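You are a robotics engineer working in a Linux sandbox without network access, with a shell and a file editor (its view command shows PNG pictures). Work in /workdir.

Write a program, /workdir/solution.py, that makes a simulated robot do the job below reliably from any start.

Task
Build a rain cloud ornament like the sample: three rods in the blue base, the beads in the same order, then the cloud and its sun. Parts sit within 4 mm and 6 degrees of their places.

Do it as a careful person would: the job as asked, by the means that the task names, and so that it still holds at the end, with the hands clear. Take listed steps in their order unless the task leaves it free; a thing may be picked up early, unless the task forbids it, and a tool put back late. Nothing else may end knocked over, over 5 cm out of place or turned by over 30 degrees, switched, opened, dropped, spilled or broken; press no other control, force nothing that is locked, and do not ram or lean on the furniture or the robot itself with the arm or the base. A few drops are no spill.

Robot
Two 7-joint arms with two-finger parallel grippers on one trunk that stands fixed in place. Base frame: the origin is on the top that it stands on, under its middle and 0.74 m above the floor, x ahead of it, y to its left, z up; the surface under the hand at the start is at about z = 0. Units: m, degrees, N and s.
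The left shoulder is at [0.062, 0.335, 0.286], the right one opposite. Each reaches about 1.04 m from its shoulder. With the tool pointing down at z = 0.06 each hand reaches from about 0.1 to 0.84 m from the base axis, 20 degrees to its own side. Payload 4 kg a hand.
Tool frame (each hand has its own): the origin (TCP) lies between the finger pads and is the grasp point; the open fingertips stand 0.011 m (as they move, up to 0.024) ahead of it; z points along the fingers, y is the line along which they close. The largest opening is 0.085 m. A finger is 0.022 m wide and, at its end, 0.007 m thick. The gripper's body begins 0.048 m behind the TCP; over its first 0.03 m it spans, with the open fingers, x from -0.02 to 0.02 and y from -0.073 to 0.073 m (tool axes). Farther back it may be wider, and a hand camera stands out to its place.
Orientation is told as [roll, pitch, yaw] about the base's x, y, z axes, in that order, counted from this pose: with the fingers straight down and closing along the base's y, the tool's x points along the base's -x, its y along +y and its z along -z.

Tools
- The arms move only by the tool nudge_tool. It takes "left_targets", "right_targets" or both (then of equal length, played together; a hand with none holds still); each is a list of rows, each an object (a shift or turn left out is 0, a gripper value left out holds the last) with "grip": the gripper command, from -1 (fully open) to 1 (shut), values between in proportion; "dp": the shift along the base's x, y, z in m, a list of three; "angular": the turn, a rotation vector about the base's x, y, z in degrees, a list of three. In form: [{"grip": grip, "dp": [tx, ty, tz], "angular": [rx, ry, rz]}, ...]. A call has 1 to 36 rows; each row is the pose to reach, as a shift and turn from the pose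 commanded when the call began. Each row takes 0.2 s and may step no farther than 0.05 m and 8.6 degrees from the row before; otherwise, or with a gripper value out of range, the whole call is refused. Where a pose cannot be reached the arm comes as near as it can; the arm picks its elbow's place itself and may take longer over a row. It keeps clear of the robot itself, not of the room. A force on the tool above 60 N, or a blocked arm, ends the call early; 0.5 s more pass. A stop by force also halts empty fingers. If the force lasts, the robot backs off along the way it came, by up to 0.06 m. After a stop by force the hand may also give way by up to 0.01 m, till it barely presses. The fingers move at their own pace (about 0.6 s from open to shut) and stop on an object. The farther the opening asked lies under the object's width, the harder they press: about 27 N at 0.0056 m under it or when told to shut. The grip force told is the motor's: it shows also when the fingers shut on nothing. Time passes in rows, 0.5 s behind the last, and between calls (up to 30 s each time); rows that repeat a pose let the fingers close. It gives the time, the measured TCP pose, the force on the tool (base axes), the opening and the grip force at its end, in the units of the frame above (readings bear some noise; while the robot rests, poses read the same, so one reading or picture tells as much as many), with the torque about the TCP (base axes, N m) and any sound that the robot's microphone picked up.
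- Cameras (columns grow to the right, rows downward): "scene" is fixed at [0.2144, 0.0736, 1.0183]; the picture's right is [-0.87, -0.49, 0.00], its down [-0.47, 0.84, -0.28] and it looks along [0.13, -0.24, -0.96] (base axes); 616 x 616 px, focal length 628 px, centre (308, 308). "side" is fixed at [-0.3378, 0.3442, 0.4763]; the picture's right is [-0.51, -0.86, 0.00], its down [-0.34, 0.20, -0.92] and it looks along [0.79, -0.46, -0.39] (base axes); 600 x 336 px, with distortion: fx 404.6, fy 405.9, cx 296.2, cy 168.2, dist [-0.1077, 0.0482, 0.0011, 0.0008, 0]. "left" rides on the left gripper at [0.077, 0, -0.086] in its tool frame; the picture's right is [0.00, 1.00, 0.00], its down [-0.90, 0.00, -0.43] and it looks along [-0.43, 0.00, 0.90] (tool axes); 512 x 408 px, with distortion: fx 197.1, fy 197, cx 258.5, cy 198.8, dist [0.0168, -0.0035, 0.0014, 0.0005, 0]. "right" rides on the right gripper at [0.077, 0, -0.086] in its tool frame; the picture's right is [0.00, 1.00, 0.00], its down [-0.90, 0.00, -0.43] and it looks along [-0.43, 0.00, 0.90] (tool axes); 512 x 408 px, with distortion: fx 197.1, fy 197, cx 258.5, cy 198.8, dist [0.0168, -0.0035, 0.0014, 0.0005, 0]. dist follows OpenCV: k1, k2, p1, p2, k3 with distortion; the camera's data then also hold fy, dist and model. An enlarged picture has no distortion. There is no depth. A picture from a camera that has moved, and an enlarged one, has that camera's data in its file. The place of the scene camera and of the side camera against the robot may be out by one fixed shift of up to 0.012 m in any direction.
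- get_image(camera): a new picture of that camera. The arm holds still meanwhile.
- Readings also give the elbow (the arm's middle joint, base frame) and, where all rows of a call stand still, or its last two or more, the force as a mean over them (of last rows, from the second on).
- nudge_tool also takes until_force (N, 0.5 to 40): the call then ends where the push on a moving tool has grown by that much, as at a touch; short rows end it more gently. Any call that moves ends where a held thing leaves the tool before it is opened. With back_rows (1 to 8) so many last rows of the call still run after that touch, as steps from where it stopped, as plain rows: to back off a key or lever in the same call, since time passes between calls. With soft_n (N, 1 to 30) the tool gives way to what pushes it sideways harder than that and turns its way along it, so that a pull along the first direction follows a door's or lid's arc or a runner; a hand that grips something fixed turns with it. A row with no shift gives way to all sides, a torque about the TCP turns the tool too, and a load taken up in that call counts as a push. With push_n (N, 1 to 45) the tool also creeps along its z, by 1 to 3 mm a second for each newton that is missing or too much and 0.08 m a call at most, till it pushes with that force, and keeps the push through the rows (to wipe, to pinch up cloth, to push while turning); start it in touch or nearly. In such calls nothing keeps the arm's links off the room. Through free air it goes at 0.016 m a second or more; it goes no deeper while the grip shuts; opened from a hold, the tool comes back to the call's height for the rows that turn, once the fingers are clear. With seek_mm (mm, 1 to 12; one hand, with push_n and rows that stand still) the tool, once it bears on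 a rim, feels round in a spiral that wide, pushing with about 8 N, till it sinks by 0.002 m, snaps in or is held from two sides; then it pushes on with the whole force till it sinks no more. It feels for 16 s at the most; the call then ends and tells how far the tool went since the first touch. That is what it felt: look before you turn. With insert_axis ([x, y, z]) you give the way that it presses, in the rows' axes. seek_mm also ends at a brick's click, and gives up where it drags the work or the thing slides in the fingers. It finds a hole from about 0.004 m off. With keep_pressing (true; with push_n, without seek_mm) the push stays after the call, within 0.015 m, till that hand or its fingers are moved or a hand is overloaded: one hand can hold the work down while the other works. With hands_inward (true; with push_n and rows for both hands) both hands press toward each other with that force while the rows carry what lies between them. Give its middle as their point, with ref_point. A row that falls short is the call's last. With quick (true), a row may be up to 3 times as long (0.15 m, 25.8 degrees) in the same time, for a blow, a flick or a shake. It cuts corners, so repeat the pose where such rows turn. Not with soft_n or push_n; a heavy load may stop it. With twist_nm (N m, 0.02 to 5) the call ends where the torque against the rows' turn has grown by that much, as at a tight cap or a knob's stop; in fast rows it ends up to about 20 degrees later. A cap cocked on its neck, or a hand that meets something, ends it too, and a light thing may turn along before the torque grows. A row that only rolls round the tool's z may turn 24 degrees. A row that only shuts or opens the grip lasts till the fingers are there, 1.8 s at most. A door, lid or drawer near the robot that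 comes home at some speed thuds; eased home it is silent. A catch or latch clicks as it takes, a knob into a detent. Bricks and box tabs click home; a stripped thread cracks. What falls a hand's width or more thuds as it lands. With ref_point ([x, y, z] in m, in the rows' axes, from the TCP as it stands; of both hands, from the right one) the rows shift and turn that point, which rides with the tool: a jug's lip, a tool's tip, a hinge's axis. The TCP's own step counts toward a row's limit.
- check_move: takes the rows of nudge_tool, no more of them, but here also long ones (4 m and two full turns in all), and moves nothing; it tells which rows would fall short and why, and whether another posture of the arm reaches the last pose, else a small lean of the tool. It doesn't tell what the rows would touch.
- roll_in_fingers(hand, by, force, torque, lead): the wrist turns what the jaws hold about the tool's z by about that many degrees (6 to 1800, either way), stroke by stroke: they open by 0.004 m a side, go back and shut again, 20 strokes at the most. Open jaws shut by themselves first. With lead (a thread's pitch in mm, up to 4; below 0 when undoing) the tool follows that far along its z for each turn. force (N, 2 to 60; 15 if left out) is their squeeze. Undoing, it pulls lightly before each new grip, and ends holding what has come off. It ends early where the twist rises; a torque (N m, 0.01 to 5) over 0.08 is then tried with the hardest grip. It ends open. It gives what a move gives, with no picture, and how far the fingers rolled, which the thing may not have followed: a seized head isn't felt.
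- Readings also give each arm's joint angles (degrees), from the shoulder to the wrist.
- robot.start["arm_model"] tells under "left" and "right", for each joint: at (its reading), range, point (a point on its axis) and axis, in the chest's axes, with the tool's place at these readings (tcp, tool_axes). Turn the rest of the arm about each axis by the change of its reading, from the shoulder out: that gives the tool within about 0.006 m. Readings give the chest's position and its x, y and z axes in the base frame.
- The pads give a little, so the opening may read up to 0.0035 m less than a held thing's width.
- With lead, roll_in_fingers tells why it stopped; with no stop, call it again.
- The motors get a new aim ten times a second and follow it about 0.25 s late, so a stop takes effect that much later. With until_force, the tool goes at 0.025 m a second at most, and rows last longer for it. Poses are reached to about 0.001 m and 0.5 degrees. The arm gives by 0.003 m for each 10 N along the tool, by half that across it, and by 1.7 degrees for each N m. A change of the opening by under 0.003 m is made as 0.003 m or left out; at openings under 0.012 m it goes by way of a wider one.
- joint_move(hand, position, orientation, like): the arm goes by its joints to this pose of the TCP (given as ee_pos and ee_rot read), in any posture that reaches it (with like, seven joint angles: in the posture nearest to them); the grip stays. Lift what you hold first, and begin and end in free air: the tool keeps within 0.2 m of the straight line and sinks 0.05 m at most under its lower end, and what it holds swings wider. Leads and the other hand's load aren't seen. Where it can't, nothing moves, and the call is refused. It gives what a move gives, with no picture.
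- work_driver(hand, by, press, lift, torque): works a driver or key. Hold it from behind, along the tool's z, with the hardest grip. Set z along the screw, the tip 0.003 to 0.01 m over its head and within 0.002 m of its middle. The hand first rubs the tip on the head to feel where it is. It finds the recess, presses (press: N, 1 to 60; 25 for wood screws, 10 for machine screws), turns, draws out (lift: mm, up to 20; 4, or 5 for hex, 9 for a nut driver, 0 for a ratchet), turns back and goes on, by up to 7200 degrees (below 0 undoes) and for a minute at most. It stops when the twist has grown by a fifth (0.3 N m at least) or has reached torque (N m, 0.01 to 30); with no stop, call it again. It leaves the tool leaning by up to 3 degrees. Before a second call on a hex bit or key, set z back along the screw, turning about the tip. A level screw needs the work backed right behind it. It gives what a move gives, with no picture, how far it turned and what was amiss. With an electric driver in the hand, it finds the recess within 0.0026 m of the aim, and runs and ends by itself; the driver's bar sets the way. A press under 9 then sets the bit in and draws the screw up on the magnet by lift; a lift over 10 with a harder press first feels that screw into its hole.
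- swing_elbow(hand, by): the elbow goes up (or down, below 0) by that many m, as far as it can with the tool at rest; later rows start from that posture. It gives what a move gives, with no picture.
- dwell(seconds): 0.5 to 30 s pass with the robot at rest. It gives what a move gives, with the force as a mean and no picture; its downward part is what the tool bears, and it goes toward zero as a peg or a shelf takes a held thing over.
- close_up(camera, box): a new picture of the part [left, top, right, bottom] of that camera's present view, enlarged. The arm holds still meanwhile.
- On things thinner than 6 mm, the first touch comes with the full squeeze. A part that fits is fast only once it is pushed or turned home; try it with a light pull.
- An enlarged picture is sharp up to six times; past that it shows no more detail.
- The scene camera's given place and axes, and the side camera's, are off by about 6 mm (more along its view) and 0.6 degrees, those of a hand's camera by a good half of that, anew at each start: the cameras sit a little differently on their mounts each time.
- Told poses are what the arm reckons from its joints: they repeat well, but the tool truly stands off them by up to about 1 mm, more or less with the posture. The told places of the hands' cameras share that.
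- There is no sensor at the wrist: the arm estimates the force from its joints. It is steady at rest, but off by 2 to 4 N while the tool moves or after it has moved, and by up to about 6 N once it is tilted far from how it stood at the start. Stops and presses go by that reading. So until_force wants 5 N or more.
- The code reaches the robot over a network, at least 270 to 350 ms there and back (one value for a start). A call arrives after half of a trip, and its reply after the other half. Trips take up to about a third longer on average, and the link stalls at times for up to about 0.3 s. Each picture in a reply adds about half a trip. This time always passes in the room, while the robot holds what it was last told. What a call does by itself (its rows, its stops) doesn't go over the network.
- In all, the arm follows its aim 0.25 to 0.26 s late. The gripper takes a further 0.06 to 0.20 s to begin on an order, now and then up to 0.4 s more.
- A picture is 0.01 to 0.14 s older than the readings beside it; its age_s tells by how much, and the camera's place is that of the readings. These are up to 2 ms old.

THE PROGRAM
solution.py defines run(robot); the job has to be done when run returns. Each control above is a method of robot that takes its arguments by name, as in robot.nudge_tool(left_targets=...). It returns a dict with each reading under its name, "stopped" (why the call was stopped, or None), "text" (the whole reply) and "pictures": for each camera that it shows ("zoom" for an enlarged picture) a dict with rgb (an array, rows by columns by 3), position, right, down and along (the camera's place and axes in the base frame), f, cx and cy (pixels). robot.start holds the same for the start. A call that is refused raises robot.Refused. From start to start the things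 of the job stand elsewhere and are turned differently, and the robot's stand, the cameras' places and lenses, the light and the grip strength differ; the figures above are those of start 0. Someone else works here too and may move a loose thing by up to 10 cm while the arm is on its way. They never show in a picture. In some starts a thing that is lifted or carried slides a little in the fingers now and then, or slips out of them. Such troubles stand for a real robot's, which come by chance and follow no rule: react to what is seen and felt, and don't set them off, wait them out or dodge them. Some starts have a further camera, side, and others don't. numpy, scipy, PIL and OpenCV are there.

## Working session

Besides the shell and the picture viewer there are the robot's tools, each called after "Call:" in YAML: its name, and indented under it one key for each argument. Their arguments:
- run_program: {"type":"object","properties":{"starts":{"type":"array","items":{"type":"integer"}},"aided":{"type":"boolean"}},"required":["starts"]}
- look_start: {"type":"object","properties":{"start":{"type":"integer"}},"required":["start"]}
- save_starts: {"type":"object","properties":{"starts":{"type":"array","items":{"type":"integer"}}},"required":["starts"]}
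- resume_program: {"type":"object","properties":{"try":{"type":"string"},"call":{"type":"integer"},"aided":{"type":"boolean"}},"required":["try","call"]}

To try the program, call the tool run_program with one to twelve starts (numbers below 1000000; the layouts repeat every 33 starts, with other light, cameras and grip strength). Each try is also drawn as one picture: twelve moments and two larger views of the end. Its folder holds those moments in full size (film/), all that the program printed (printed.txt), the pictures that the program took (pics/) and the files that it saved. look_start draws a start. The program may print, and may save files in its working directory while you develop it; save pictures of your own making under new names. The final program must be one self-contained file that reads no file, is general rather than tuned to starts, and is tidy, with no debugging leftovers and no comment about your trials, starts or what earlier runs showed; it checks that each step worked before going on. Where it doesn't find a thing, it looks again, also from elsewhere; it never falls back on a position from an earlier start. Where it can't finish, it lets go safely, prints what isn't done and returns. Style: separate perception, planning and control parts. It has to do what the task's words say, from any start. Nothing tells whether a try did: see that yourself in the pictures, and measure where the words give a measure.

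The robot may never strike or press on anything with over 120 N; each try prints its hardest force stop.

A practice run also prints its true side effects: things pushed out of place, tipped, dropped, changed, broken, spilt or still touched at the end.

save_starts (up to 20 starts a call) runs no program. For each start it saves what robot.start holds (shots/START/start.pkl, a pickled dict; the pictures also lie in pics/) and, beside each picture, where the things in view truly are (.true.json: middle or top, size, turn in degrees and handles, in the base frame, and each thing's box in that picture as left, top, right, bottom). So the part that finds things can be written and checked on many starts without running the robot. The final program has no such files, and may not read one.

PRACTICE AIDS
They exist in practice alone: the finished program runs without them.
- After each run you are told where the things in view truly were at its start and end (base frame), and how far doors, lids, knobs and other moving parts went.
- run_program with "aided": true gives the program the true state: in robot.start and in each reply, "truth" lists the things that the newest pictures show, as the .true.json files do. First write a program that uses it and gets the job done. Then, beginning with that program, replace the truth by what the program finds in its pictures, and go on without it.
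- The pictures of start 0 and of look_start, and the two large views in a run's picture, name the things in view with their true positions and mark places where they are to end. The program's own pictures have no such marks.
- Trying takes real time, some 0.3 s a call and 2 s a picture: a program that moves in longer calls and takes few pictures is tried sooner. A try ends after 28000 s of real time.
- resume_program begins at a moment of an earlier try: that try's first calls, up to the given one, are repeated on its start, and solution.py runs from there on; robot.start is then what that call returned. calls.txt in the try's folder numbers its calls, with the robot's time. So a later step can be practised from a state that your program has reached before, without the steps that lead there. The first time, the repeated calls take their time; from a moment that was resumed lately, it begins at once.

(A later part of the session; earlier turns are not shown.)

```bash
cd /workdir && sed -n 1441,1520p solution.py && sed -n 1969,2075p solution.py && cat build.sh && ls src dev
```

```text
class Hand:
    """One arm with its gripper and camera: sends the orders and keeps the newest readings."""

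    def __init__(self, robot, name):
        self.robot, self.name = robot, name
        self.arm = Arm(robot.start["arm_model"][name], np.array(robot.start["chest position"]))
        self.camera = Camera(MOUNT, np.zeros(3))
        self.lens = robot.get_image(camera=name)["pictures"][name]
        self.load = None  # the thing that is held, with its pose in the tool frame
        self.misses = []  # tool poses of the picks that have failed
        self._read(robot.start)
        self.aim = self.pose

    def _read(self, reply):
        self.pose = shift(*reply[f"{self.name}_ee_pos"])
        self.pose[:3, :3] = (Rotation.from_euler("xyz", reply[f"{self.name}_ee_rot"], degrees=True).as_matrix()
                             @ TOOL_DOWN[:3, :3])
        self.joints = np.array(reply[f"{self.name}_joint angles"])
        self.opening = reply[f"{self.name}_grip_width"]
        self.stopped = reply["stopped"]

    def follow(self, poses, opening=None, **options):
        """Plays poses as rows; tells whether they all ran without a stop."""
        for first in range(0, len(poses), 36):
            batch = poses[first:first + 36]
            rows = [{"dp": (pose[:3, 3] - self.aim[:3, 3]).tolist(), "angular": turn_between(self.aim, pose).tolist()}
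                    for pose in batch]
            if opening is not None:
                rows[0]["grip"] = float(np.clip(1 - 2 * opening / WIDE_OPEN, -1, 1))
            try:
                self._read(self.robot.nudge_tool(**{f"{self.name}_targets": rows}, **options))
            except self.robot.Refused:
                return False
            if self.stopped or length(self.pose[:3, 3] - batch[-1][:3, 3]) > 6 * MM:
                self.aim = self.pose
                return False
            self.aim = batch[-1]
        return True

    def move(self, pose, step=0.025, **options):
        return self.follow(straight_line(self.aim, pose, step), **options)

    def feel(self, pose, step, force=7):
        """Moves slowly and stops at a touch; tells whether it got there without one."""
        return self.move(pose, step, until_force=force)

    def grip(self, opening):
        self.follow([self.aim], opening)

    def holding(self):
        """Whether the fingers are still kept apart by their load."""
        return self.opening > {"bead": 17, "cloud": 11}.get(self.load.kind, 3) * MM

    def posture(self):
        """The joint angles for the present pose with the elbow set upright."""
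        joints = self.arm.joints(self.aim)[0]
        joints[6] += 360 * round((self.joints[4] + self.joints[6] - joints[4] - joints[6]) / 360)
        return joints

    def set_posture(self, joints):
        pose = self.arm.chain(joints)[2][0]
        angles = Rotation.from_matrix((pose @ TOOL_DOWN)[:3, :3]).as_euler("xyz", degrees=True)
        try:
            self._read(self.robot.joint_move(hand=self.name, position=pose[:3, 3].tolist(),
                                             orientation=angles.tolist(), like=joints.tolist()))
        except self.robot.Refused:
            count = int(np.abs(joints - self.posture()).max() / 5) + 2
            poses = [self.aim, *self.arm.chain(np.linspace(self.posture(), joints, count)[1:])[2]]
            return self.follow([row for pair in zip(poses, poses[1:]) for row in straight_line(*pair)])
        self.aim = self.pose if self.stopped else pose
        return not self.stopped

    def travel(self, start, end):
        """Goes from one posture to another, in legs over which the tool stays near the straight line."""
        for legs in itertools.count(int(np.abs(end - start).max() / 160) + 1):
            points = self.arm.chain(np.linspace(start, end, 2 * legs + 1))[2][:, :3, 3]
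            bulges = points[1::2] - (points[:-1:2] + points[2::2]) / 2
            if length(bulges).max() < 0.12 and bulges[:, 2].min() > -0.03:
                return all(self.set_posture(joints) for joints in np.linspace(start, end, legs + 1)[1:])

class Builder:
    """Puts the ornament together, part by part."""

    ATTEMPTS = 10
    SAG = 18 * MM  # room that is left under a part until it is seen not to have slid down
    PROBES = np.vstack([(0, 0), (0, 0), circle(0, 0, 1.5, 5), circle(0, 0, 3.2, 7)]) * MM  # offsets tried at a mouth

    def __init__(self, robot):
        self.hands = [Hand(robot, name) for name in ("left", "right")]
        around = [circle(*hand.arm.shoulder[:2], 0.14, 16) for hand in self.hands]
        around += [circle(*hand.pose[:2, 3], 0.05, 16) for hand in self.hands]
        self.scene = Scene(list(MAST_SOLIDS), np.vstack(around))
        self.arms = Arms(self.hands, self.scene)
        self.lookout = Lookout(self.arms)
        self.front = self.oriented_base = self.origin = None

    def build(self):
        """Does the job; gives a list of what is not done."""
        try:
            self.lookout.first_survey()
            self.lookout.search(Scene.COUNTS)
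            if not self.scene.one("sample"):
                raise Setback("the sample was not found")
            order, self.front = self.lookout.read_sample()
        except Setback as setback:
            return [f"the whole ornament ({setback})"]
        seats = plan_seats(order)
        for number, seat in enumerate(seats):
            trouble = self.fill(seat)
            if trouble:
                return [f"{seat} ({trouble})", *map(str, seats[number + 1:])]
        seats = [seat for seat in seats if seat.kind != "rod"]  # by now the rods show only by what they carry
        try:
            filled = self.lookout.inspect(seats)
        except Setback as setback:
            return [f"the last check ({setback})"]
        return [f"{seat} (not seen in its place)" for seat in seats if seat not in filled]

    def stand_clear(self):
        for hand in self.hands:
            if hand.load:
                self.put_back(hand)
            self.arms.withdraw(hand, 0.3)

    def fill(self, seat):
        """Brings a part to its seat, whatever goes wrong on the way; else gives the last setback."""
        trouble, spot, unsure = None, None, False
        for _ in range(self.ATTEMPTS):
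            try:
                hand = next((hand for hand in self.hands if hand.load), None)
                if not self.find_base(spot):
                    return Setback("the base was not found")
                if unsure and not hand and self.lookout.inspect([seat]):
                    return self.record(seat)
                if trouble:
                    self.lookout.search([] if hand or self.scene.loose(seat.kind, seat.colour) else [seat.kind], spot)
                    if not hand and not self.scene.loose(seat.kind, seat.colour):
                        return Setback(f"no {seat} was found")
                    if not self.find_base(spot):
                        continue
                unsure = False
                hand = hand or self.fetch(seat)
                unsure = True
                self.fit(hand, seat)
                if self.lookout.sees_seated(seat, hand):
                    return self.record(seat)
                raise Setback(f"the {seat} is not seen in its place")
            except Setback as setback:
                print(f"Setback: {setback}.")
                trouble, spot = setback, min(self.hands, key=lambda hand: hand.pose[2, 3]).pose[:3, 3] * (1, 1, 0)
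                self.recover()
        return trouble

    def record(self, seat):
        self.scene.add(Thing(seat.kind, self.scene.one("base").pose @ seat.pose, seat.colour, seat.pose))

    def recover(self):
        for hand in self.hands:
            if hand.load and not hand.holding():
                print(f"The {hand.name} hand has lost the {hand.load}.")
                hand.load = None
            if hand.pose[2, 3] < 0.2:
                self.arms.withdraw(hand, 0.22)

    def find_base(self, around):
        """The base, which is sought and oriented anew if it has been lost; None if it is nowhere to be seen."""
        if not self.scene.one("base"):
            self.lookout.search(["base"], around)
        base = self.scene.one("base")
        if base and base is not self.oriented_base:
            self.lookout.orient_base(self.front)
            self.oriented_base = base
        return base

    def choose(self, things, goals, hands, leeway=0.0):
        """The hand and the transfer that bring one of these things to a goal best, or None."""
        for step in (15, 4):
            options = []
            for hand, thing in itertools.product(hands, things):
                room = self.arms.room(hand, [thing], leeway)
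                plan = plan_transfer(hand.arm, room, thing, goals, hand.posture(), step, misses=hand.misses)
                if plan:
                    options.append((plan.cost + 2 * hand.pose[2, 3], hand, plan))
            if options:
                return min(options, key=lambda option: option[0])[1:]
        return None

#!/bin/bash
# build.sh dev [extra files] | final
cd /workdir
if [ "$1" = final ]; then cat src/*.py | grep -v '# DEV$' > solution.py
else shift; cat src/*.py "$@" dev/wrap.py > solution.py; fi
python -m py_compile solution.py && (python -m pyflakes solution.py 2>/dev/null; wc -l solution.py)
dev:
base.py
data.py
dur.py
ed.py
ends.py
fing.pkl
fing.py
grid.py
job_aided.py
job_calib.py
job_drop.py
job_flat.py
job_relay.py
job_resume.py
job_slip.py
k0.py
lay.py
log.sh
mock.py
mont.py
monte.py
monte_flat.py
mv.pkl
mv.py
rect.py
rep.py
resume.py
sb.py
sf1.py
sf2.py
shapefit.py
sheet.py
short.py
slides.py
slips.sh
t_cast.py
t_fallen.py
t_held.py
t_open.py
t_phantom.py
t_pin.py
t_rod.py
t_scene.py
t_tone.py
trace.py
why.py
wrap.py

src:
00_head.py
05_shapes.py
06_models.py
10_fit.py
12_scene.py
20_planning.py
30_control.py
40_job.py
```

View /workdir/runs/042_start332/film.png

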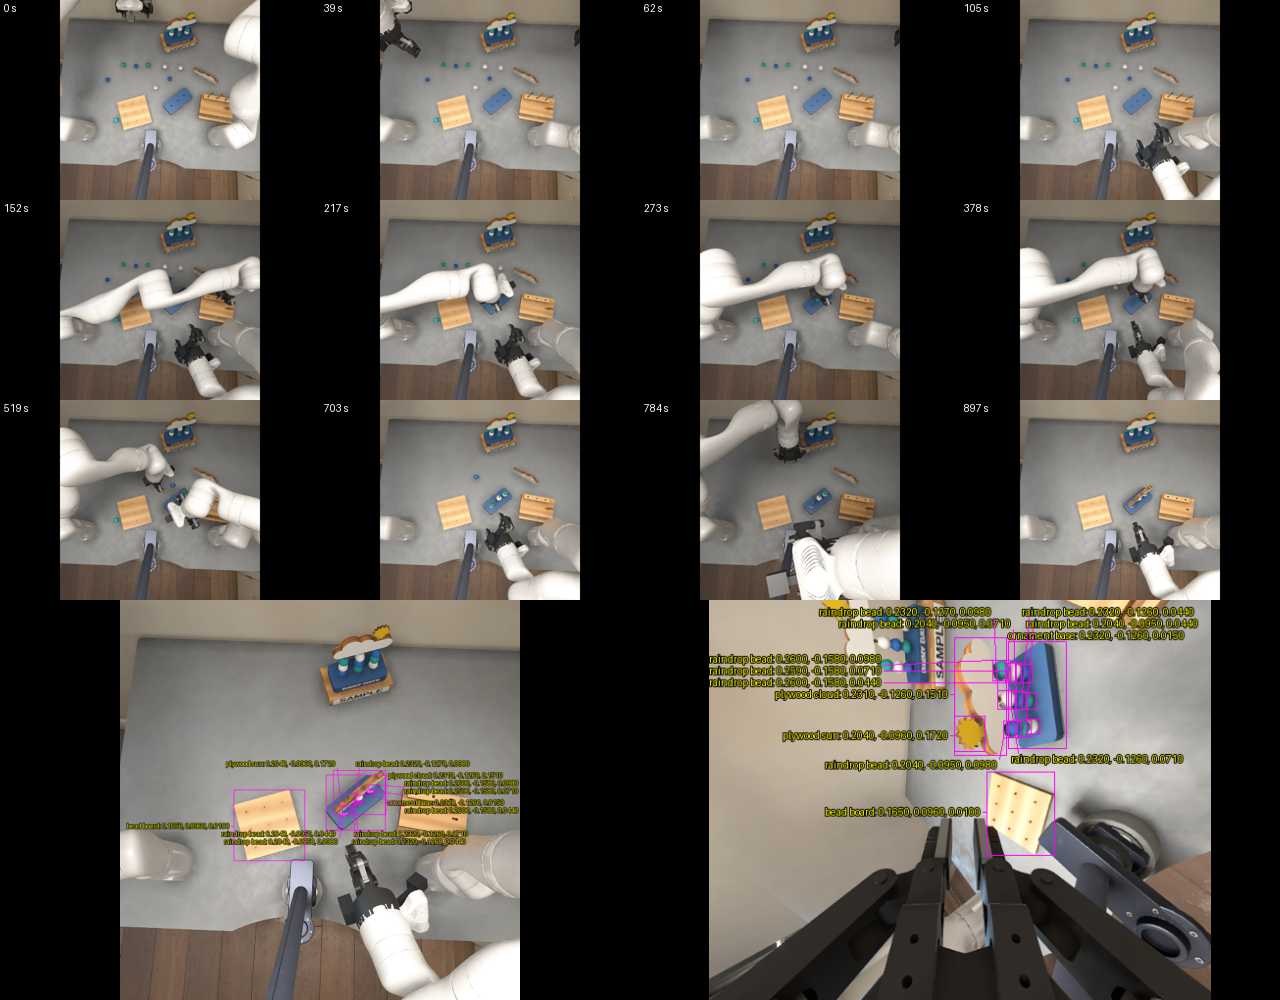

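```bash
cd /workdir && ./build.sh final && md5sum solution.py && ./build.sh dev && cat dev/wrap.py | head -90 && cat dev/log.sh
```

```text
2344 solution.py
ccf75f2a658ad93825220324d63bcef5  solution.py
2399 solution.py


import pickle as _pickle, time as _time, traceback as _tb
class _Logged:
    def __init__(s, robot):
        s._r, s.start, s.Refused, s.calls, s.clock = robot, robot.start, robot.Refused, [], 0
        s._add('start', {}, robot.start)
    def _add(s, name, args, reply):
        r = dict(reply)
        r['pictures'] = {k: {a: b for a, b in p.items() if a != 'rgb'} for k, p in (reply.get('pictures') or {}).items()}
        s.calls.append(dict(name=name, args=args, reply=r, notes=[])); s.last = reply; s.clock = reply.get('clock', s.clock)
    def __getattr__(s, name):
        def call(**args):
            try: reply = getattr(s._r, name)(**args)
            except s.Refused as e:
                s._add(name, args, {'refused': str(e)}); note('REFUSED', name, str(e)[:300]); raise
            s._add(name, args, reply)
            if reply.get('stopped'): note('stopped', name, reply['stopped'])
            return reply
        return call
_R = None
def note(*a, **data):
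    if a:
        with open('notes.txt', 'a') as f: print(f'[{len(_R.calls)-1} t={_R.clock:.0f} cpu={_time.process_time():.0f}]', *a, file=f)
    if data: _R.calls[-1]['notes'].append(data)
_run = run
def run(robot):
    global _R
    np.set_printoptions(precision=1, suppress=True, linewidth=200)
    _R = _Logged(robot)
    try: _run(_R)
    except Exception: print(_tb.format_exc()[-900:]); note(_tb.format_exc())
    finally: _pickle.dump(_R.calls, open('calls.pkl', 'wb'))
#!/bin/bash
grep -v "  near\|  bead\|scan \|as was asked${4:+\\|$4}" /workdir/runs/$1/notes.txt | awk -F'[][ ]' -v a=$2 -v b=$3 '$2>=a && $2<=b' | sed 's/ t=[0-9]* cpu=[0-9]*//' | cut -c1-120
```

Call:
run_program:
  starts: [332]

```text
start 332: the program ran to its end; ended at 544 s after 242 calls; force stops 0; side effects: none; picture: runs/043_start332/film.png
truly, at the start (base frame, m): ornament base middle [0.232, -0.126, 0.015], turned 131.0 degrees; raindrop bead middle [0.418, 0.103, 0.014], turned 164.0 degrees; raindrop bead middle [0.302, -0.009, 0.014], turned -105.0 degrees; raindrop bead middle [0.12, 0.188, 0.01], turned 159.0 degrees; raindrop bead middle [0.428, 0.039, 0.014], turned -101.0 degrees; raindrop bead middle [0.354, -0.082, 0.014], turned 106.0 degrees; raindrop bead middle [0.417, -0.14, 0.014], turned 40.0 degrees; raindrop bead middle [0.422, -0.055, 0.014], turned -52.0 degrees; raindrop bead middle [0.425, 0.173, 0.014], turned -84.0 degrees; raindrop bead middle [0.335, 0.251, 0.014], turned -76.0 degrees; brass rod middle [0.255, -0.28, 0.076], turned -98.0 degrees; brass rod middle [0.249, -0.325, 0.076], turned -98.0 degrees; brass rod middle [0.243, -0.37, 0.076], turned -98.0 degrees; plywood cloud middle [0.375, -0.273, 0.029], turned 61.0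 degrees; plywood sun middle [0.196, -0.383, 0.039], turned -98.0 degrees; sample ornament middle [0.578, -0.121, 0.121], turned -72.0 degrees
truly, at the end (base frame, m): ornament base middle [0.232, -0.126, 0.015], turned 131.0 degrees; raindrop bead middle [0.418, 0.103, 0.014], turned 164.0 degrees; raindrop bead middle [0.302, -0.009, 0.014], turned -105.0 degrees; raindrop bead middle [0.12, 0.188, 0.01], turned 159.0 degrees; raindrop bead middle [0.428, 0.039, 0.014], turned -101.0 degrees; raindrop bead middle [0.354, -0.082, 0.014], turned 106.0 degrees; raindrop bead middle [0.417, -0.14, 0.014], turned 40.0 degrees; raindrop bead middle [0.422, -0.055, 0.014], turned -52.0 degrees; raindrop bead middle [0.425, 0.173, 0.014], turned -84.0 degrees; raindrop bead middle [0.335, 0.251, 0.014], turned -76.0 degrees; brass rod middle [0.255, -0.28, 0.076], turned -98.0 degrees; brass rod middle [0.249, -0.325, 0.076], turned -98.0 degrees; brass rod middle [0.243, -0.37, 0.076], turned -98.0 degrees; plywood cloud middle [0.375, -0.273, 0.029], turned 61.0 degrees; plywood sun middle [0.196, -0.383, 0.039], turned -98.0 degrees
Setback: the rod is not where it was.
Not done: rod (no rod was found), rod, rod, teal bead, blue bead, white bead, blue bead, white bead, teal bead, white bead, teal bead, blue bead, cloud, sun
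```

```bash
cd /workdir && cp /tmp/final_041.py solution.py && wc runs/043_start332/notes.txt && cut -c1-170 runs/043_start332/notes.txt | head -150
```

```text
  429  4794 24752 runs/043_start332/notes.txt
[16 t=32 cpu=3]   large base 0.93 0.94 1.0
[17 t=32 cpu=4]   large holder 0.71 0.72 0.79
[18 t=32 cpu=6]   in holder rod 0.61 8
[18 t=32 cpu=6]   in holder rod 0.0 0
[18 t=32 cpu=6]   in holder rod 0.0 0
[18 t=32 cpu=6]   in holder sun 0.12 31
[19 t=32 cpu=6]   bead blue 0.92 [334.7 250.4  12.3] 0
[20 t=32 cpu=7]   bead teal 0.92 [424.5 172.1  12.4] 0
[21 t=32 cpu=7]   bead teal 0.9 [427.2  38.1  12.5] 1
[21 t=32 cpu=7]   bead blue 0.91 [417.4 102.1  12.4] 0
[22 t=32 cpu=7]   bead blue 0.93 [352.9 -82.9  12.2] 0
[23 t=32 cpu=7]   bead white 0.73 [421.1 -56.1  12.4] 0
[24 t=32 cpu=7]   bead white 0.72 [301.   -9.8  12.3] 0
[25 t=32 cpu=8]   bead teal 0.68 [119.3 187.   10.2] 112
[26 t=32 cpu=8]   bead white 0.66 [ 415.9 -141.2   12.6] 0
[27 t=32 cpu=8]   bead white 0.36 [312.5 535.6  12. ] 97
[27 t=32 cpu=8] scan left missing ['sample', 'board', 'cloud', 'sun', 'rod'] 9
[29 t=32 cpu=8]   near base 0.89 172 [ 1.9  1.2 -0. ]
[29 t=32 cpu=8]   near holder 0.52 379 [ 1.9 -1.   0.2]
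[29 t=32 cpu=8]   near blue bead 0.47 77 [2.5 1.2 0. ]
[29 t=32 cpu=8]   near teal bead 0.49 77 [ 2.8 -0.3  0. ]
[29 t=32 cpu=8]   near teal bead 0.46 75 [ 2.7  0.3 -0. ]
[29 t=32 cpu=8]   near blue bead 0.45 78 [2.5 0.6 0. ]
[29 t=32 cpu=8]   near blue bead 0.46 73 [ 2.5  0.6 -0. ]
[29 t=32 cpu=8]   near white bead 0.48 76 [ 2.9  2.8 -0. ]
[29 t=32 cpu=8]   near white bead 0.28 75 [2.3 2.7 0. ]
[29 t=32 cpu=8]   near white bead 0.56 77 [3.  2.5 0. ]
[30 t=32 cpu=9]   large sample 0.63 0.79 0.65
[31 t=32 cpu=9]   large board 0.76 0.96 1.0
[32 t=32 cpu=10]   large cloud 0.73 0.9 1.0
[33 t=32 cpu=10]   in holder rod 0.0 38
[33 t=32 cpu=10]   in holder rod 0.0 38
[33 t=32 cpu=10]   in holder sun 0.11 192
[34 t=32 cpu=11]   bead white 0.51 [ 242.  -377.7   35.5] 108
[35 t=32 cpu=11]   bead white 0.75 [303.7  -8.1  12.5] 0
[35 t=32 cpu=11]   bead white 0.38 [ 187.8 -381.9   37.2] 98
[35 t=32 cpu=11] scan right missing ['sun', 'rod'] 9
[38 t=57 cpu=11]   near base 0.94 171 [-0.1  0.1 -0. ]
[38 t=57 cpu=11]   near holder 0.34 98 [-1.  -5.4  0. ]
[38 t=57 cpu=11]   near teal bead 0.63 78 [-0.5  0.5 -0. ]
[38 t=57 cpu=11]   near teal bead 0.6 75 [-0.5  0.4 -0. ]
[38 t=57 cpu=12]   near blue bead 0.62 75 [-0.3  0.5 -0. ]
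[38 t=57 cpu=12]   near blue bead 0.61 73 [-0.1  0.4 -0. ]
[38 t=57 cpu=12]   near white bead 0.63 76 [ 0.3  0.6 -0.1]
[38 t=57 cpu=12]   near teal bead 0.72 64 [ 0.3  0.7 -0. ]
[38 t=57 cpu=12]   near white bead 0.64 76 [ 0.3  0.3 -0.1]
[38 t=57 cpu=12]   near sample 0.74 248 [-2.6 -0.9 -0.2]
[38 t=57 cpu=12]   near board 0.92 173 [-2.8  0.3 -0.4]
[38 t=57 cpu=12]   near cloud 0.85 131 [-1.8 -1.8 -0. ]
[38 t=57 cpu=12]   near white bead 0.65 78 [-2.1 -1.  -0.1]
[38 t=57 cpu=12] scan left missing ['sun', 'rod'] 9
[41 t=64 cpu=12]   near blue bead 0.53 72 [-0.1  1.5  0. ]
[41 t=64 cpu=12]   near teal bead 0.4 78 [0.3 1.9 0. ]
[41 t=64 cpu=12]   near teal bead 0.49 76 [-0.4  1.  -0. ]
[41 t=64 cpu=12]   near blue bead 0.48 73 [-0.7  0.8 -0. ]
[41 t=64 cpu=12]   near white bead 0.35 78 [-0.6 -0.6 -0. ]
[41 t=64 cpu=12]   near white bead 0.36 77 [-0.8  0.1 -0. ]
[41 t=64 cpu=12]   near sample 0.89 230 [-3.2 -0.9  0. ]
[41 t=64 cpu=12]   near cloud 0.6 104 [-3.4 -2.2  0. ]
[41 t=64 cpu=12] scan left missing ['sun', 'rod'] 9
[44 t=70 cpu=12]   near base 0.9 166 [ 0.4  0.4 -0.1]
[44 t=70 cpu=12]   near blue bead 0.62 75 [ 0.7  0.9 -0. ]
[44 t=70 cpu=12]   near teal bead 0.59 75 [ 0.3  0.5 -0. ]
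[44 t=70 cpu=12]   near teal bead 0.57 76 [ 0.1  0.5 -0. ]
[44 t=70 cpu=12]   near blue bead 0.6 75 [ 0.4  0.6 -0. ]
[44 t=70 cpu=12]   near blue bead 0.57 77 [ 0.4  0.6 -0. ]
[44 t=70 cpu=13]   near white bead 0.55 75 [ 1.8  0.1 -0. ]
[44 t=70 cpu=13]   near teal bead 0.73 62 [ 0.9  0.9 -0. ]
[44 t=70 cpu=13]   near white bead 0.55 75 [ 1.7 -0.7 -0. ]
[44 t=70 cpu=13]   near sample 0.71 268 [-2.6 -0.9 -0. ]
[44 t=70 cpu=13]   near board 0.91 118 [-1.7  0.7 -0.4]
[44 t=70 cpu=13]   near white bead 0.57 76 [-1.3 -0.7 -0.1]
[44 t=70 cpu=13] scan right missing ['sun', 'rod'] 9
[47 t=77 cpu=13]   near teal bead 0.44 77 [ 2.3 -0.2  0. ]
[47 t=77 cpu=13]   near teal bead 0.4 78 [ 2.5 -1.   0. ]
[47 t=77 cpu=13]   near blue bead 0.49 78 [ 2.   0.6 -0. ]
[47 t=77 cpu=13]   near blue bead 0.51 76 [ 2.2  0.1 -0. ]
[47 t=77 cpu=13]   near white bead 0.4 76 [2.4 3.  0. ]
[47 t=77 cpu=13]   near white bead 0.47 75 [2.7 2.7 0. ]
[47 t=77 cpu=13]   near sample 0.7 480 [-0.3  0.1 -0.2]
[47 t=77 cpu=13]   near cloud 0.72 238 [-0.7 -0.2 -0. ]
[47 t=77 cpu=13] scan right missing ['sun', 'rod'] 9
[50 t=82 cpu=13]   near base 0.8 264 [0.4 1.1 0. ]
[50 t=82 cpu=13]   near holder 0.32 127 [ 0.1 -1.8  0. ]
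[50 t=82 cpu=13]   near teal bead 0.7 136 [ 1.3  1.1 -0. ]
[50 t=82 cpu=13]   near blue bead 0.63 72 [1.3 1.5 0. ]
[50 t=82 cpu=14]   near blue bead 0.74 72 [ 1.1  1.2 -0. ]
[50 t=82 cpu=14]   near white bead 0.46 68 [ 1.7  1.5 -0. ]
[50 t=82 cpu=14]   near teal bead 0.61 62 [ 0.   2.4 -0. ]
[50 t=82 cpu=14]   near white bead 0.42 68 [2.3 1.5 0. ]
[50 t=82 cpu=14]   near sample 0.6 395 [-1.4 -0.5 -0.1]
[50 t=82 cpu=14]   near board 0.89 129 [-2.3  0.4  0.1]
[50 t=82 cpu=14]   near cloud 0.74 228 [-1.7 -0.7 -0.1]
[50 t=82 cpu=14]   near white bead 0.43 68 [-2.4 -0.5 -0. ]
[50 t=82 cpu=14] scan right missing ['sun', 'rod'] 9
[53 t=87 cpu=14]   near base 0.91 166 [ 0.4  0.5 -0.1]
[53 t=87 cpu=14]   near blue bead 0.62 75 [0.8 1.  0. ]
[53 t=87 cpu=14]   near teal bead 0.56 75 [0.3 0.6 0. ]
[53 t=87 cpu=14]   near teal bead 0.57 76 [ 0.2  0.6 -0. ]
[53 t=87 cpu=14]   near blue bead 0.6 75 [ 0.5  0.7 -0. ]
[53 t=87 cpu=14]   near blue bead 0.56 77 [ 0.5  0.7 -0. ]
[53 t=87 cpu=14]   near white bead 0.54 75 [ 2.3  0.6 -0. ]
[53 t=87 cpu=14]   near teal bead 0.73 62 [ 0.8  1.1 -0. ]
[53 t=87 cpu=14]   near white bead 0.52 75 [ 1.8 -0.7 -0. ]
[53 t=87 cpu=14]   near sample 0.72 268 [-2.6 -0.9 -0. ]
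[53 t=87 cpu=14]   near board 0.92 118 [-1.8  0.8 -0.3]
[53 t=87 cpu=14]   near white bead 0.56 76 [-1.1 -0.8 -0.1]
[53 t=87 cpu=15] scan right missing ['sun', 'rod'] 9
[56 t=94 cpu=15]   near teal bead 0.44 77 [ 2.3 -0.3  0. ]
[56 t=94 cpu=15]   near teal bead 0.43 78 [ 2.3 -0.6  0. ]
[56 t=94 cpu=15]   near blue bead 0.45 78 [ 2.1 -0.1  0. ]
[56 t=94 cpu=15]   near blue bead 0.5 76 [ 2.2  0.4 -0. ]
[56 t=94 cpu=15]   near white bead 0.43 76 [2.2 3.  0. ]
[56 t=94 cpu=15]   near white bead 0.47 75 [ 2.3  2.5 -0. ]
[56 t=94 cpu=15]   near sample 0.7 480 [-0.4  0.2 -0.2]
[56 t=94 cpu=15]   near cloud 0.72 245 [-0.7  0.  -0.1]
[56 t=94 cpu=15] scan right missing ['sun', 'rod'] 9
[59 t=99 cpu=16]   near base 0.93 190 [-0.7  0.1  0. ]
[59 t=99 cpu=16]   near holder 0.67 204 [-0.8 -3.7  0.2]
[59 t=99 cpu=16]   near blue bead 0.71 72 [-0.7  0.5 -0. ]
[59 t=99 cpu=16]   near teal bead 0.65 68 [-0.5  0.4 -0. ]
[59 t=99 cpu=16]   near teal bead 0.76 68 [-0.4  0.4 -0. ]
[59 t=99 cpu=16]   near blue bead 0.68 68 [-0.6  0.4 -0. ]
[59 t=99 cpu=16]   near blue bead 0.7 72 [-0.4  0.5 -0. ]
[59 t=99 cpu=16]   near white bead 0.57 135 [-0.3 -0.3 -0.1]
[59 t=99 cpu=16]   near teal bead 0.6 62 [0.1 0.9 0. ]
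[59 t=99 cpu=16]   near white bead 0.63 78 [-0.2 -0.1 -0.1]
[59 t=99 cpu=16]   near board 0.91 166 [-4.5 -0.1 -0.2]
[59 t=99 cpu=16]   near white bead 0.44 68 [-3.2 -1.2 -0. ]
[60 t=99 cpu=16]   in holder rod 0.0 0
[60 t=99 cpu=16]   in holder rod 0.0 0
[60 t=99 cpu=16]   in holder sun 0.28 87
[60 t=99 cpu=20] scan left missing ['sun', 'rod'] 9
[63 t=108 cpu=20]   near base 0.94 171 [-0.2  0.1 -0. ]
[63 t=108 cpu=20]   near holder 0.3 97 [-4.  -3.9  0. ]
[63 t=108 cpu=20]   near teal bead 0.63 78 [-0.6  0.5  0. ]
[63 t=108 cpu=20]   near teal bead 0.61 75 [-0.5  0.5 -0. ]
[63 t=108 cpu=20]   near blue bead 0.62 75 [-0.3  0.7 -0. ]
[63 t=108 cpu=20]   near blue bead 0.65 73 [-0.2  0.5 -0. ]
[63 t=108 cpu=20]   near white bead 0.64 76 [ 0.4  0.4 -0.1]
[63 t=108 cpu=20]   near teal bead 0.76 70 [ 0.   0.7 -0. ]
[63 t=108 cpu=20]   near white bead 0.65 76 [ 0.3  0.4 -0.1]
[63 t=108 cpu=20]   near sample 0.75 251 [-2.6 -0.8 -0.2]
[63 t=108 cpu=20]   near board 0.92 176 [-2.8  0.4 -0.4]
[63 t=108 cpu=20]   near cloud 0.85 129 [-1.7 -1.8 -0. ]
[63 t=108 cpu=20]   near white bead 0.65 78 [-2.  -0.4 -0.1]
[63 t=108 cpu=20] scan left missing ['sun', 'rod'] 9
[66 t=115 cpu=21]   near blue bead 0.54 72 [-0.7  0.5 -0. ]
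[66 t=115 cpu=21]   near teal bead 0.41 78 [0.7 2.2 0. ]
[66 t=115 cpu=21]   near teal bead 0.47 76 [-0.4  1.  -0. ]
```

```bash
cd /workdir && grep -n "class Lookout" src/*.py && sed -n '/^class Lookout/,/^class Builder/p' src/40_job.py src/30_control.py | head -330
```

```text
src/40_job.py:8:class Lookout:
class Lookout:
    """Takes the hands' cameras to where they can tell what the scene doesn't know yet."""

    # Azimuths to choose from, and slants, of the looks at a place where something went wrong.
    CLOSE_BY = [((0, 90, 180, 270), 5), ((45, 225), 35), ((135, 315), 35)]
    # High postures (inward pan, stoop, bend, nod, roll): a first round, then views from elsewhere.
    ROUND = [(45, -5, 85, 5), (90, -5, 85, 5), (-10, -5, 85, 12)]
    ELSEWHERE = [(20, 15, 70, 5), (60, 15, 70, 5), (-50, -5, 85, 10), (90, -5, 85, 0, 70), (90, -5, 85, 0, -70),
                 (0, 10, 75, 0, 90), (0, 10, 75, 0, -90), (45, 25, 65, 0, 90), (45, 25, 65, 0, -90)]

    def __init__(self, arms):
        self.arms, self.hands, self.scene = arms, arms.hands, arms.scene
        self.surveyed = False
        self.letdowns = []  # points at which a close look did not show what was expected
        self.bead_colours = Counter()  # as the sample has them

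    def missing(self):
        """The kinds of which fewer things are known than there must be."""
        known = self.scene.things + [hand.load for hand in self.hands if hand.load]
        short = Counter(Scene.COUNTS) - Counter(thing.kind for thing in known)
        short["bead"] += len(self.bead_colours - Counter(thing.colour for thing in known))
        return list(+short)

    def onto(self, view, subject=None):
        """A view in which all known things but its subject may be in the way."""
        loads = [Thing(hand.load.kind, hand.aim @ hand.load.pose) for hand in self.hands if hand.load]
        return view.past([thing for thing in self.scene.things if thing is not subject] + loads)

    def first_survey(self):
        for hand in self.hands:
            seated = self._calibrate(hand)
            self.arms.draw_in(hand)
            if not (self._calibrate(hand) or seated):
                raise Setback(f"the {hand.name} camera doesn't see its fingers")
        for hand in self.hands:
            views = hand.panorama()
            hand.camera.cast = colour_cast(views, self.scene.table_points())
            self.scan(hand, views)
        for hand in self.hands:
            for form in self.ROUND[1:]:
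                self._scan_from(hand, form)
        self.surveyed = True

    @staticmethod
    def _calibrate(hand):
        return hand.opening > WIDE_OPEN - MM and calibrate(hand.view_of(outline_points("fingers", hand.pose), 8 * MM))

    def search(self, needed, around=None):
        """Looks from one place after another until nothing is missing, or at least nothing needed."""
        for azimuths, slant in self.CLOSE_BY:
            if around is not None and self.missing():
                with contextlib.suppress(Setback):
                    hand = self.look_at(around, 0.36, azimuths, slant)
                    self.scan(hand, hand.panorama())
        for forms, sought in ((self.ROUND, Scene.COUNTS), (self.ELSEWHERE, needed)):
            for hand, form in itertools.product(sorted(self.hands, key=lambda h: h.pose[2, 3]), forms):
                if any(kind in sought for kind in self.missing()):
                    self._scan_from(hand, form)

    def _scan_from(self, hand, form):
        joints = high_posture(hand.arm, *form)
        if self.arms.space(hand).gaps(joints)[0] > 0.015:
            with contextlib.suppress(Setback):
                self.arms.go(hand, joints)
                self.scan(hand, hand.panorama())

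    def scan(self, hand, views):
        """Adds the missing things that these views suggest and that an enlarged view confirms."""
        self.scene.map_table(views)
        self.recheck([thing for thing in self.scene.all("bead", *Scene.PATCHES) if thing.seat is None], views)
        for kind in self.missing():
            if kind in Scene.PATCHES:
                self._scan_large(hand, views, kind)
        if self.scene.one("holder") and {"rod", "sun"} & set(self.missing()):
            self._scan_holder(hand, views)
        if "bead" in self.missing():
            self._scan_beads(hand, views)
        for kind in self.missing() if self.surveyed else ():
            if kind in ("rod", "cloud", "sun"):
                self._scan_fallen(hand, views, kind)
        note('scan', hand.name, 'missing', self.missing(), len(self.scene.all('bead')), things=[(t.kind, t.pose, t.colour, t.seat) for t in self.scene.things], open=self.scene.open_points)  # DEV

    def _scan_large(self, hand, views, kind):
        for rough in self.scene.large_spots(kind, views)[:2]:
            view = hand.view_of(outline_points(kind, rough.pose), 0.015)
            match = locate(SHAPES[kind], [rough.pose, rough.pose @ turn(z=180)], [view], RESTING, 6 * MM, 1.5 * MM)
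            note('  large', kind, round(rough.quality, 2), round(match.quality, 2), view.frames(outline_points(kind, match.pose)).mean().round(2), fit=(kind, match.pose))  # DEV
            if match.quality > 0.6 and view.frames(outline_points(kind, match.pose)).mean() > 0.6:
                self.scene.add(Thing(kind, match.pose))
                return

    def _scan_holder(self, hand, views):
        holder = self.scene.one("holder")
        if not any(view.frames(holder.middle) for view in views):
            return
        places = [("rod", holder.pose @ rod) for rod in RODS_IN_HOLDER] + [("sun", holder.pose @ SUN_IN_HOLDER)]
        view = hand.view_of(np.vstack([outline_points(HEADS[kind], pose) for kind, pose in places]), 0.015)
        for kind, pose in places:
            refuted = sum(length(point - pose[:3, 3]) < 0.01 for point in self.letdowns) > 1
            if kind in self.missing() and not refuted and not self.scene.near(pose[:3, 3], [kind], 0.015):
                match = locate(SHAPES[HEADS[kind]], [pose], [view], Freedom((4, 4, 1), (1, 1, 2)), 6 * MM, 0.7 * MM)
                note('  in holder', kind, round(match.quality, 2), match.count, fit=(HEADS[kind], match.pose))  # DEV
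                if match.quality > 0.4:
                    self.scene.add(Thing(kind, pose))

    def _scan_beads(self, hand, views):
        enlarged = []
        for spot in self.scene.round_spots(views)[:14]:
            if not any(self.scene.in_sight(spot, view) for view in views):
                continue
            view = next((view for view in enlarged if view.frames(spot, 45)), None)
            if view is None:
                view = hand.view_of(spot, 0.06)
                enlarged = enlarged[-2:] + [view]
            match = locate_bead(spot, self.scene.floor(spot), [view], 6 * MM, MM)
            bead = Thing("bead", match.pose, bead_colour(match.pose, [view]))
            note('  bead', bead.colour, round(match.quality, 2), bead.middle * 1000, round(bead.lean), fit=('bead', match.pose))  # DEV
            if match.quality > 0.58 and self.scene.in_sight(bead.middle, view):
                self.scene.add(bead)

    def _scan_fallen(self, hand, views, kind):
        matches = [locate(SHAPES[kind], [rough.pose], [hand.view_of(outline_points(kind, rough.pose), 0.03)],
                          FALLEN, 4 * MM, MM) for rough in self.scene.fallen_spots(kind, views)[:3]]
        for rough in best_first(matches)[:1]:
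            points, close = outline_points(kind, rough.pose), []
            face = rough.pose[:3, 1] * np.sign(rough.pose[:3, 1] @ (hand.pose[:3, 3] - points[0]))
            aspect = ([bearing(face)], 40) if kind == "sun" and face[2] < 0.5 else self.CLOSE_BY[0]
            hand = self.look_at(points.mean(axis=0), 0.22, *aspect)
            aside, here = 0.02 * unit(np.cross(rough.pose[:3, 2 if kind == "rod" else 0], UP)), hand.aim
            for side in (1, -1):
                hand.move(shift(*(side * aside)) @ here)
                view = self.onto(hand.view_of(points, 0.03))
                close.append((view.by_tint() if kind == "rod" else view).without_edges(self.scene.things))
            match = pin_down(kind, rough.pose, close)
            if kind == "cloud" and match.quality < 0.7:  # it may lean on something
                match = max(match, *(pin_down(kind, rough.pose, close, roll) for roll in (-50, -25, 25, 50)),
                            key=lambda found: found.quality)
            part = Thing(kind, match.pose)
            note('  fallen', kind, round(rough.quality, 2), round(match.quality, 2), match.count, Thing(kind, match.pose).middle * 1000, round(Thing(kind, match.pose).lean, 1), fit=(kind, match.pose), rough=rough.pose, known=[(t.kind, t.pose) for t in self.scene.things])  # DEV
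            if match.quality > (0.5 if kind == "sun" else 0.6) and part.middle[2] > -0.01:
                self.scene.add(part)

    def look_at(self, point, distance, azimuths, slant):
        """Brings an empty hand's camera to face a point; gives that hand."""
        options = [(*plan_look(self.arms.space(hand), hand.posture(), point, distance, azimuths, slant), hand)
                   for hand in self.hands if not hand.load]
        for _, joints, hand in sorted(options, key=lambda option: option[0]):
            if joints is not None:
                with contextlib.suppress(Setback):
                    self.arms.go(hand, joints)
                    return hand
        raise Setback("there is no place to look from")

    def side_views(self, pose, points, distance):
        """Yields hands with their views of points, from the near and the far long side of a pose by turns."""
        sides = (-90, 90) if pose[:3, 1] @ pose[:3, 3] > 0 else (90, -90)
        for slant, side in itertools.product((50, 35, 62), sides):
            with contextlib.suppress(Setback):
                hand = self.look_at(points.mean(axis=0), distance, [bearing(pose[:3, 0]) + side], slant)
                yield hand, hand.view_of(points, 0.015)

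    def read_sample(self):
        """The sample's bead colours, rod by rod from the bottom up, and the side of its lettering."""
        sample = self.scene.one("sample")
        for _, view in self.side_views(sample.pose, outline_points("sample", sample.pose), 0.3):
            match = locate(SHAPES["sample"], [sample.pose, sample.pose @ turn(z=180)], [view], RESTING, 8 * MM, MM)
            base = match.pose @ BASE_IN_SAMPLE
            order = [[bead_colour(base @ bead_seat(rod, level), [view]) for level in range(3)] for rod in range(3)]
            front = lettered_side(base, [view])
            at_hand = [bead.colour for bead in self.scene.all("bead")]
            plausible = all(sum(order, []).count(colour) >= min(at_hand.count(colour), 3) for colour in at_hand)
            note('sample', round(match.quality, 2), order, front, plausible, fit=('sample', match.pose))  # DEV
            if match.quality > 0.5 and front and plausible:
                sample.pose, self.bead_colours = match.pose, Counter(sum(order, []))
                return order, front
        raise Setback("the sample could not be read")

    def orient_base(self, front):
        """Turns the base's frame so that its lettering is on the same side as the sample's."""
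        base = self.scene.one("base")
        for _, view in self.side_views(base.pose, outline_points("base", base.pose), 0.27):
            self.measure(base, view)
            side = lettered_side(base.pose, [view])
            note('base side', side, bearing(base.pose[:3, 0]))  # DEV
            if side:
                self.scene.update(base, base.pose @ turn(z=0 if side == front else 180))
                return
        raise Setback("the base's lettering could not be seen")

    def measure(self, thing, view):
        """Corrects a thing's pose from a close view; forgets the thing if it is no longer there."""
        view = self.onto(view, thing)
        if thing.kind == "bead":
            match = locate_bead(thing.middle, self.scene.floor(thing.middle), [view], 9 * MM, MM)
        elif thing.kind in HEADS:
            shape = SHAPES[HEADS[thing.kind] if thing.lean < 30 else thing.kind]
            view = view.by_tint() if shape is SHAPES["rod"] else view
            match = locate(shape, [thing.pose], [view], Freedom((9, 9, 0.5), (0.3, 0.3, 3)), 8 * MM, 0.5 * MM)
        else:
            flips = (0, 180) if thing.kind == "cloud" else (0,)
            guesses = [thing.pose @ turn(z=flip + yaw) for flip in flips for yaw in (0, -1.5, 1.5)]
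            match = locate(SHAPES[thing.kind], guesses, [view], RESTING, 8 * MM, MM)
        note('measure', thing, round(match.quality, 2), match.count, (match.pose - thing.pose)[:3, 3] * 1000, 'z', round(match.pose[2, 3] * 1000, 1), 'lean', round(Thing('bead', match.pose).lean), fit=(thing.kind, match.pose))  # DEV
        if match.quality < 0.5:
            self.scene.forget(thing)
            self.letdowns.append(thing.pose[:3, 3])
            raise Setback(f"the {thing} is not where it was")
        self.scene.update(thing, match.pose)
        if thing.kind == "bead":
            thing.colour = bead_colour(match.pose, [view])

    def recheck(self, things, views):
        """Forgets those things that the views show to be gone; gives the poses of those seen well."""
        seen = {}
        for thing in things:
            match = locate(SHAPES[thing.kind], [thing.pose], [self.onto(view, thing) for view in views],
                           Freedom((5, 5, 0.5), (0.1, 0.1, 2)), 6 * MM, 1.5 * MM)
            if match.count > 45: note('  near', thing, round(match.quality, 2), match.count, (match.pose - thing.pose)[:3, 3] * 1000, fit=(thing.kind, match.pose))  # DEV
            if match.count > 45 and match.quality > 0.55:
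                seen[thing] = match.pose
            elif match.count > 45 and match.quality < 0.3:
                self.scene.forget(thing)
        return seen

    def check_around(self, hand, centre):
        """Makes sure that the things near one are where they were, and corrects their poses."""
        near = self.scene.near(centre.middle, ("bead", *Scene.PATCHES), 0.08)
        near = [thing for thing in near if thing is not centre]
        if near:
            view = hand.view_of(np.vstack([outline_points(thing.kind, thing.pose) for thing in near]), 0.01)
            for thing, pose in self.recheck(near, [view]).items():
                self.scene.update(thing, pose)
        for thing in near:
            if thing not in self.scene.things:
                raise Setback(f"the {thing} is not where it was")

    def measure_load(self, hand):
        """Corrects the pose of a held thing; tells whether it was made out."""
        views, here = [], hand.aim
        if hand.load.kind == "rod":  # it shows so little that it has to be seen against two backgrounds
            hand.move(raised(here, 0.025))
            views.append(hand.view_of_load())
            hand.move(here)
        views.append(hand.view_of_load())
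        match = locate_held(hand.load, views, 0.0)
        if match.quality < 0.6 and hand.load.kind != "bead":
            lower = locate_held(hand.load, views, 18 * MM)
            match = lower if lower.quality > match.quality + 0.1 else match
        note('held', hand.load, round(match.quality, 2), match.count, (match.pose - hand.load.pose)[:3, 3] * 1000, turn_between(hand.load.pose, match.pose), 'w', hand.opening, fit=(hand.load.kind, views[-1].tool @ match.pose), prior=hand.load.pose)  # DEV
        seen = match.quality > (0.35 if hand.load.kind == "rod" else 0.45)
        if seen:
            hand.load.pose = match.pose
        return seen

    def measure_mouth(self, hand, seat):
        """The displacement of what a part goes into or onto from where the base alone would have it."""
        base = self.scene.one("base")
        if seat.kind == "rod" or hand.would_see([hand.aim], outline_points("base", base.pose))[0] > 0.2:
            self.measure(base, hand.view_of(outline_points("base", base.pose), 0.012))
        if seat.kind == "rod":
            return np.eye(4)
        if seat.kind == "sun":
            cloud = base.pose @ CLOUD_SEAT
            view = self.onto(hand.view_of(place(cloud, SLOT), 0.035), self.scene.one("cloud"))
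            match = locate(SHAPES["cloud"], [cloud], [view], Freedom((4, 4, 0.4), (0.5, 0.3, 2)), 4 * MM, 0.4 * MM)
            note('mouth cloud', round(match.quality, 2), match.count, (inverse(cloud) @ match.pose)[:3, 3] * 1000, turn_between(cloud, match.pose), fit=('cloud', match.pose))  # DEV
            if match.quality < 0.35:
                raise Setback("the cloud's slot is not to be seen")
            return match.pose @ inverse(cloud)
        rods = [rod.pose for rod in self.scene.fitted()
                if rod.kind == "rod" and (seat.kind == "cloud" or abs(rod.seat[0, 3] - seat.pose[0, 3]) < MM)]
        tips = np.array([place(rod, (0, 0, ROD_LENGTH)) for rod in rods])
        view = hand.view_of(tips, 0.015)
        matches = [locate(SHAPES["rod tip"], [rod], [view], Freedom((3, 3, 0.1), (0.5, 0.5, 0.1)), 3 * MM, 0.3 * MM)
                   for rod in rods]
        offsets = [place(match.pose, (0, 0, ROD_LENGTH)) - tip
                   for match, tip in zip(matches, tips) if match.quality > 0.35]
        for match in matches: note('mouth rod', round(match.quality, 2), match.count, np.array(offsets).ravel() * 1000, fit=('rod tip', match.pose))  # DEV
        return shift(*(np.min(offsets, axis=0) + np.max(offsets, axis=0)) / 2) if offsets else np.eye(4)

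    def shows_seated(self, seat, view):
        """Whether a view shows a part of the right kind and colour in a seat."""
        pose = self.scene.one("base").pose @ seat.pose
        shape = SHAPES[HEADS.get(seat.kind, seat.kind)]
        view = self.onto(view, next((part for part in self.scene.things if part.seat is seat.pose), None))
        match = locate(shape, [pose], [view], Freedom((2, 2, 2), (2, 2, 2)), 4 * MM, 0.6 * MM)
        middle = shape.edges[:, 0].mean(axis=0)
        note('seated?', seat, round(match.quality, 2), match.count, (place(match.pose, middle) - place(pose, middle)) * 1000, turn_between(pose, match.pose), fit=(seat.kind, match.pose))  # DEV
        return (match.quality > 0.42 and length(place(match.pose, middle) - place(pose, middle)) < 4 * MM
                and length(turn_between(pose, match.pose)) < 6
                and (seat.kind != "bead" or bead_colour(match.pose, [view]) == seat.colour))

    def sees_seated(self, seat, hand):
        """The same for a new view, enlarged to just that seat."""
        pose = self.scene.one("base").pose @ seat.pose
        return self.shows_seated(seat, hand.view_of(outline_points(seat.kind, pose), 0.015))

    def inspect(self, seats):
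        """Those of some seats that are seen to be filled, from at most two side views."""
        base, filled = self.scene.one("base"), []
        points = np.vstack([outline_points(seat.kind, base.pose @ seat.pose) for seat in seats]
                           + [outline_points("base", base.pose)])
        for hand, view in itertools.islice(self.side_views(base.pose, points, 0.27), 2):
            self.measure(base, view)
            filled += [seat for seat in seats
                       if seat not in filled and (self.shows_seated(seat, view) or self.sees_seated(seat, hand))]
            if len(filled) == len(seats):
                break
        return filled


class Builder:
```

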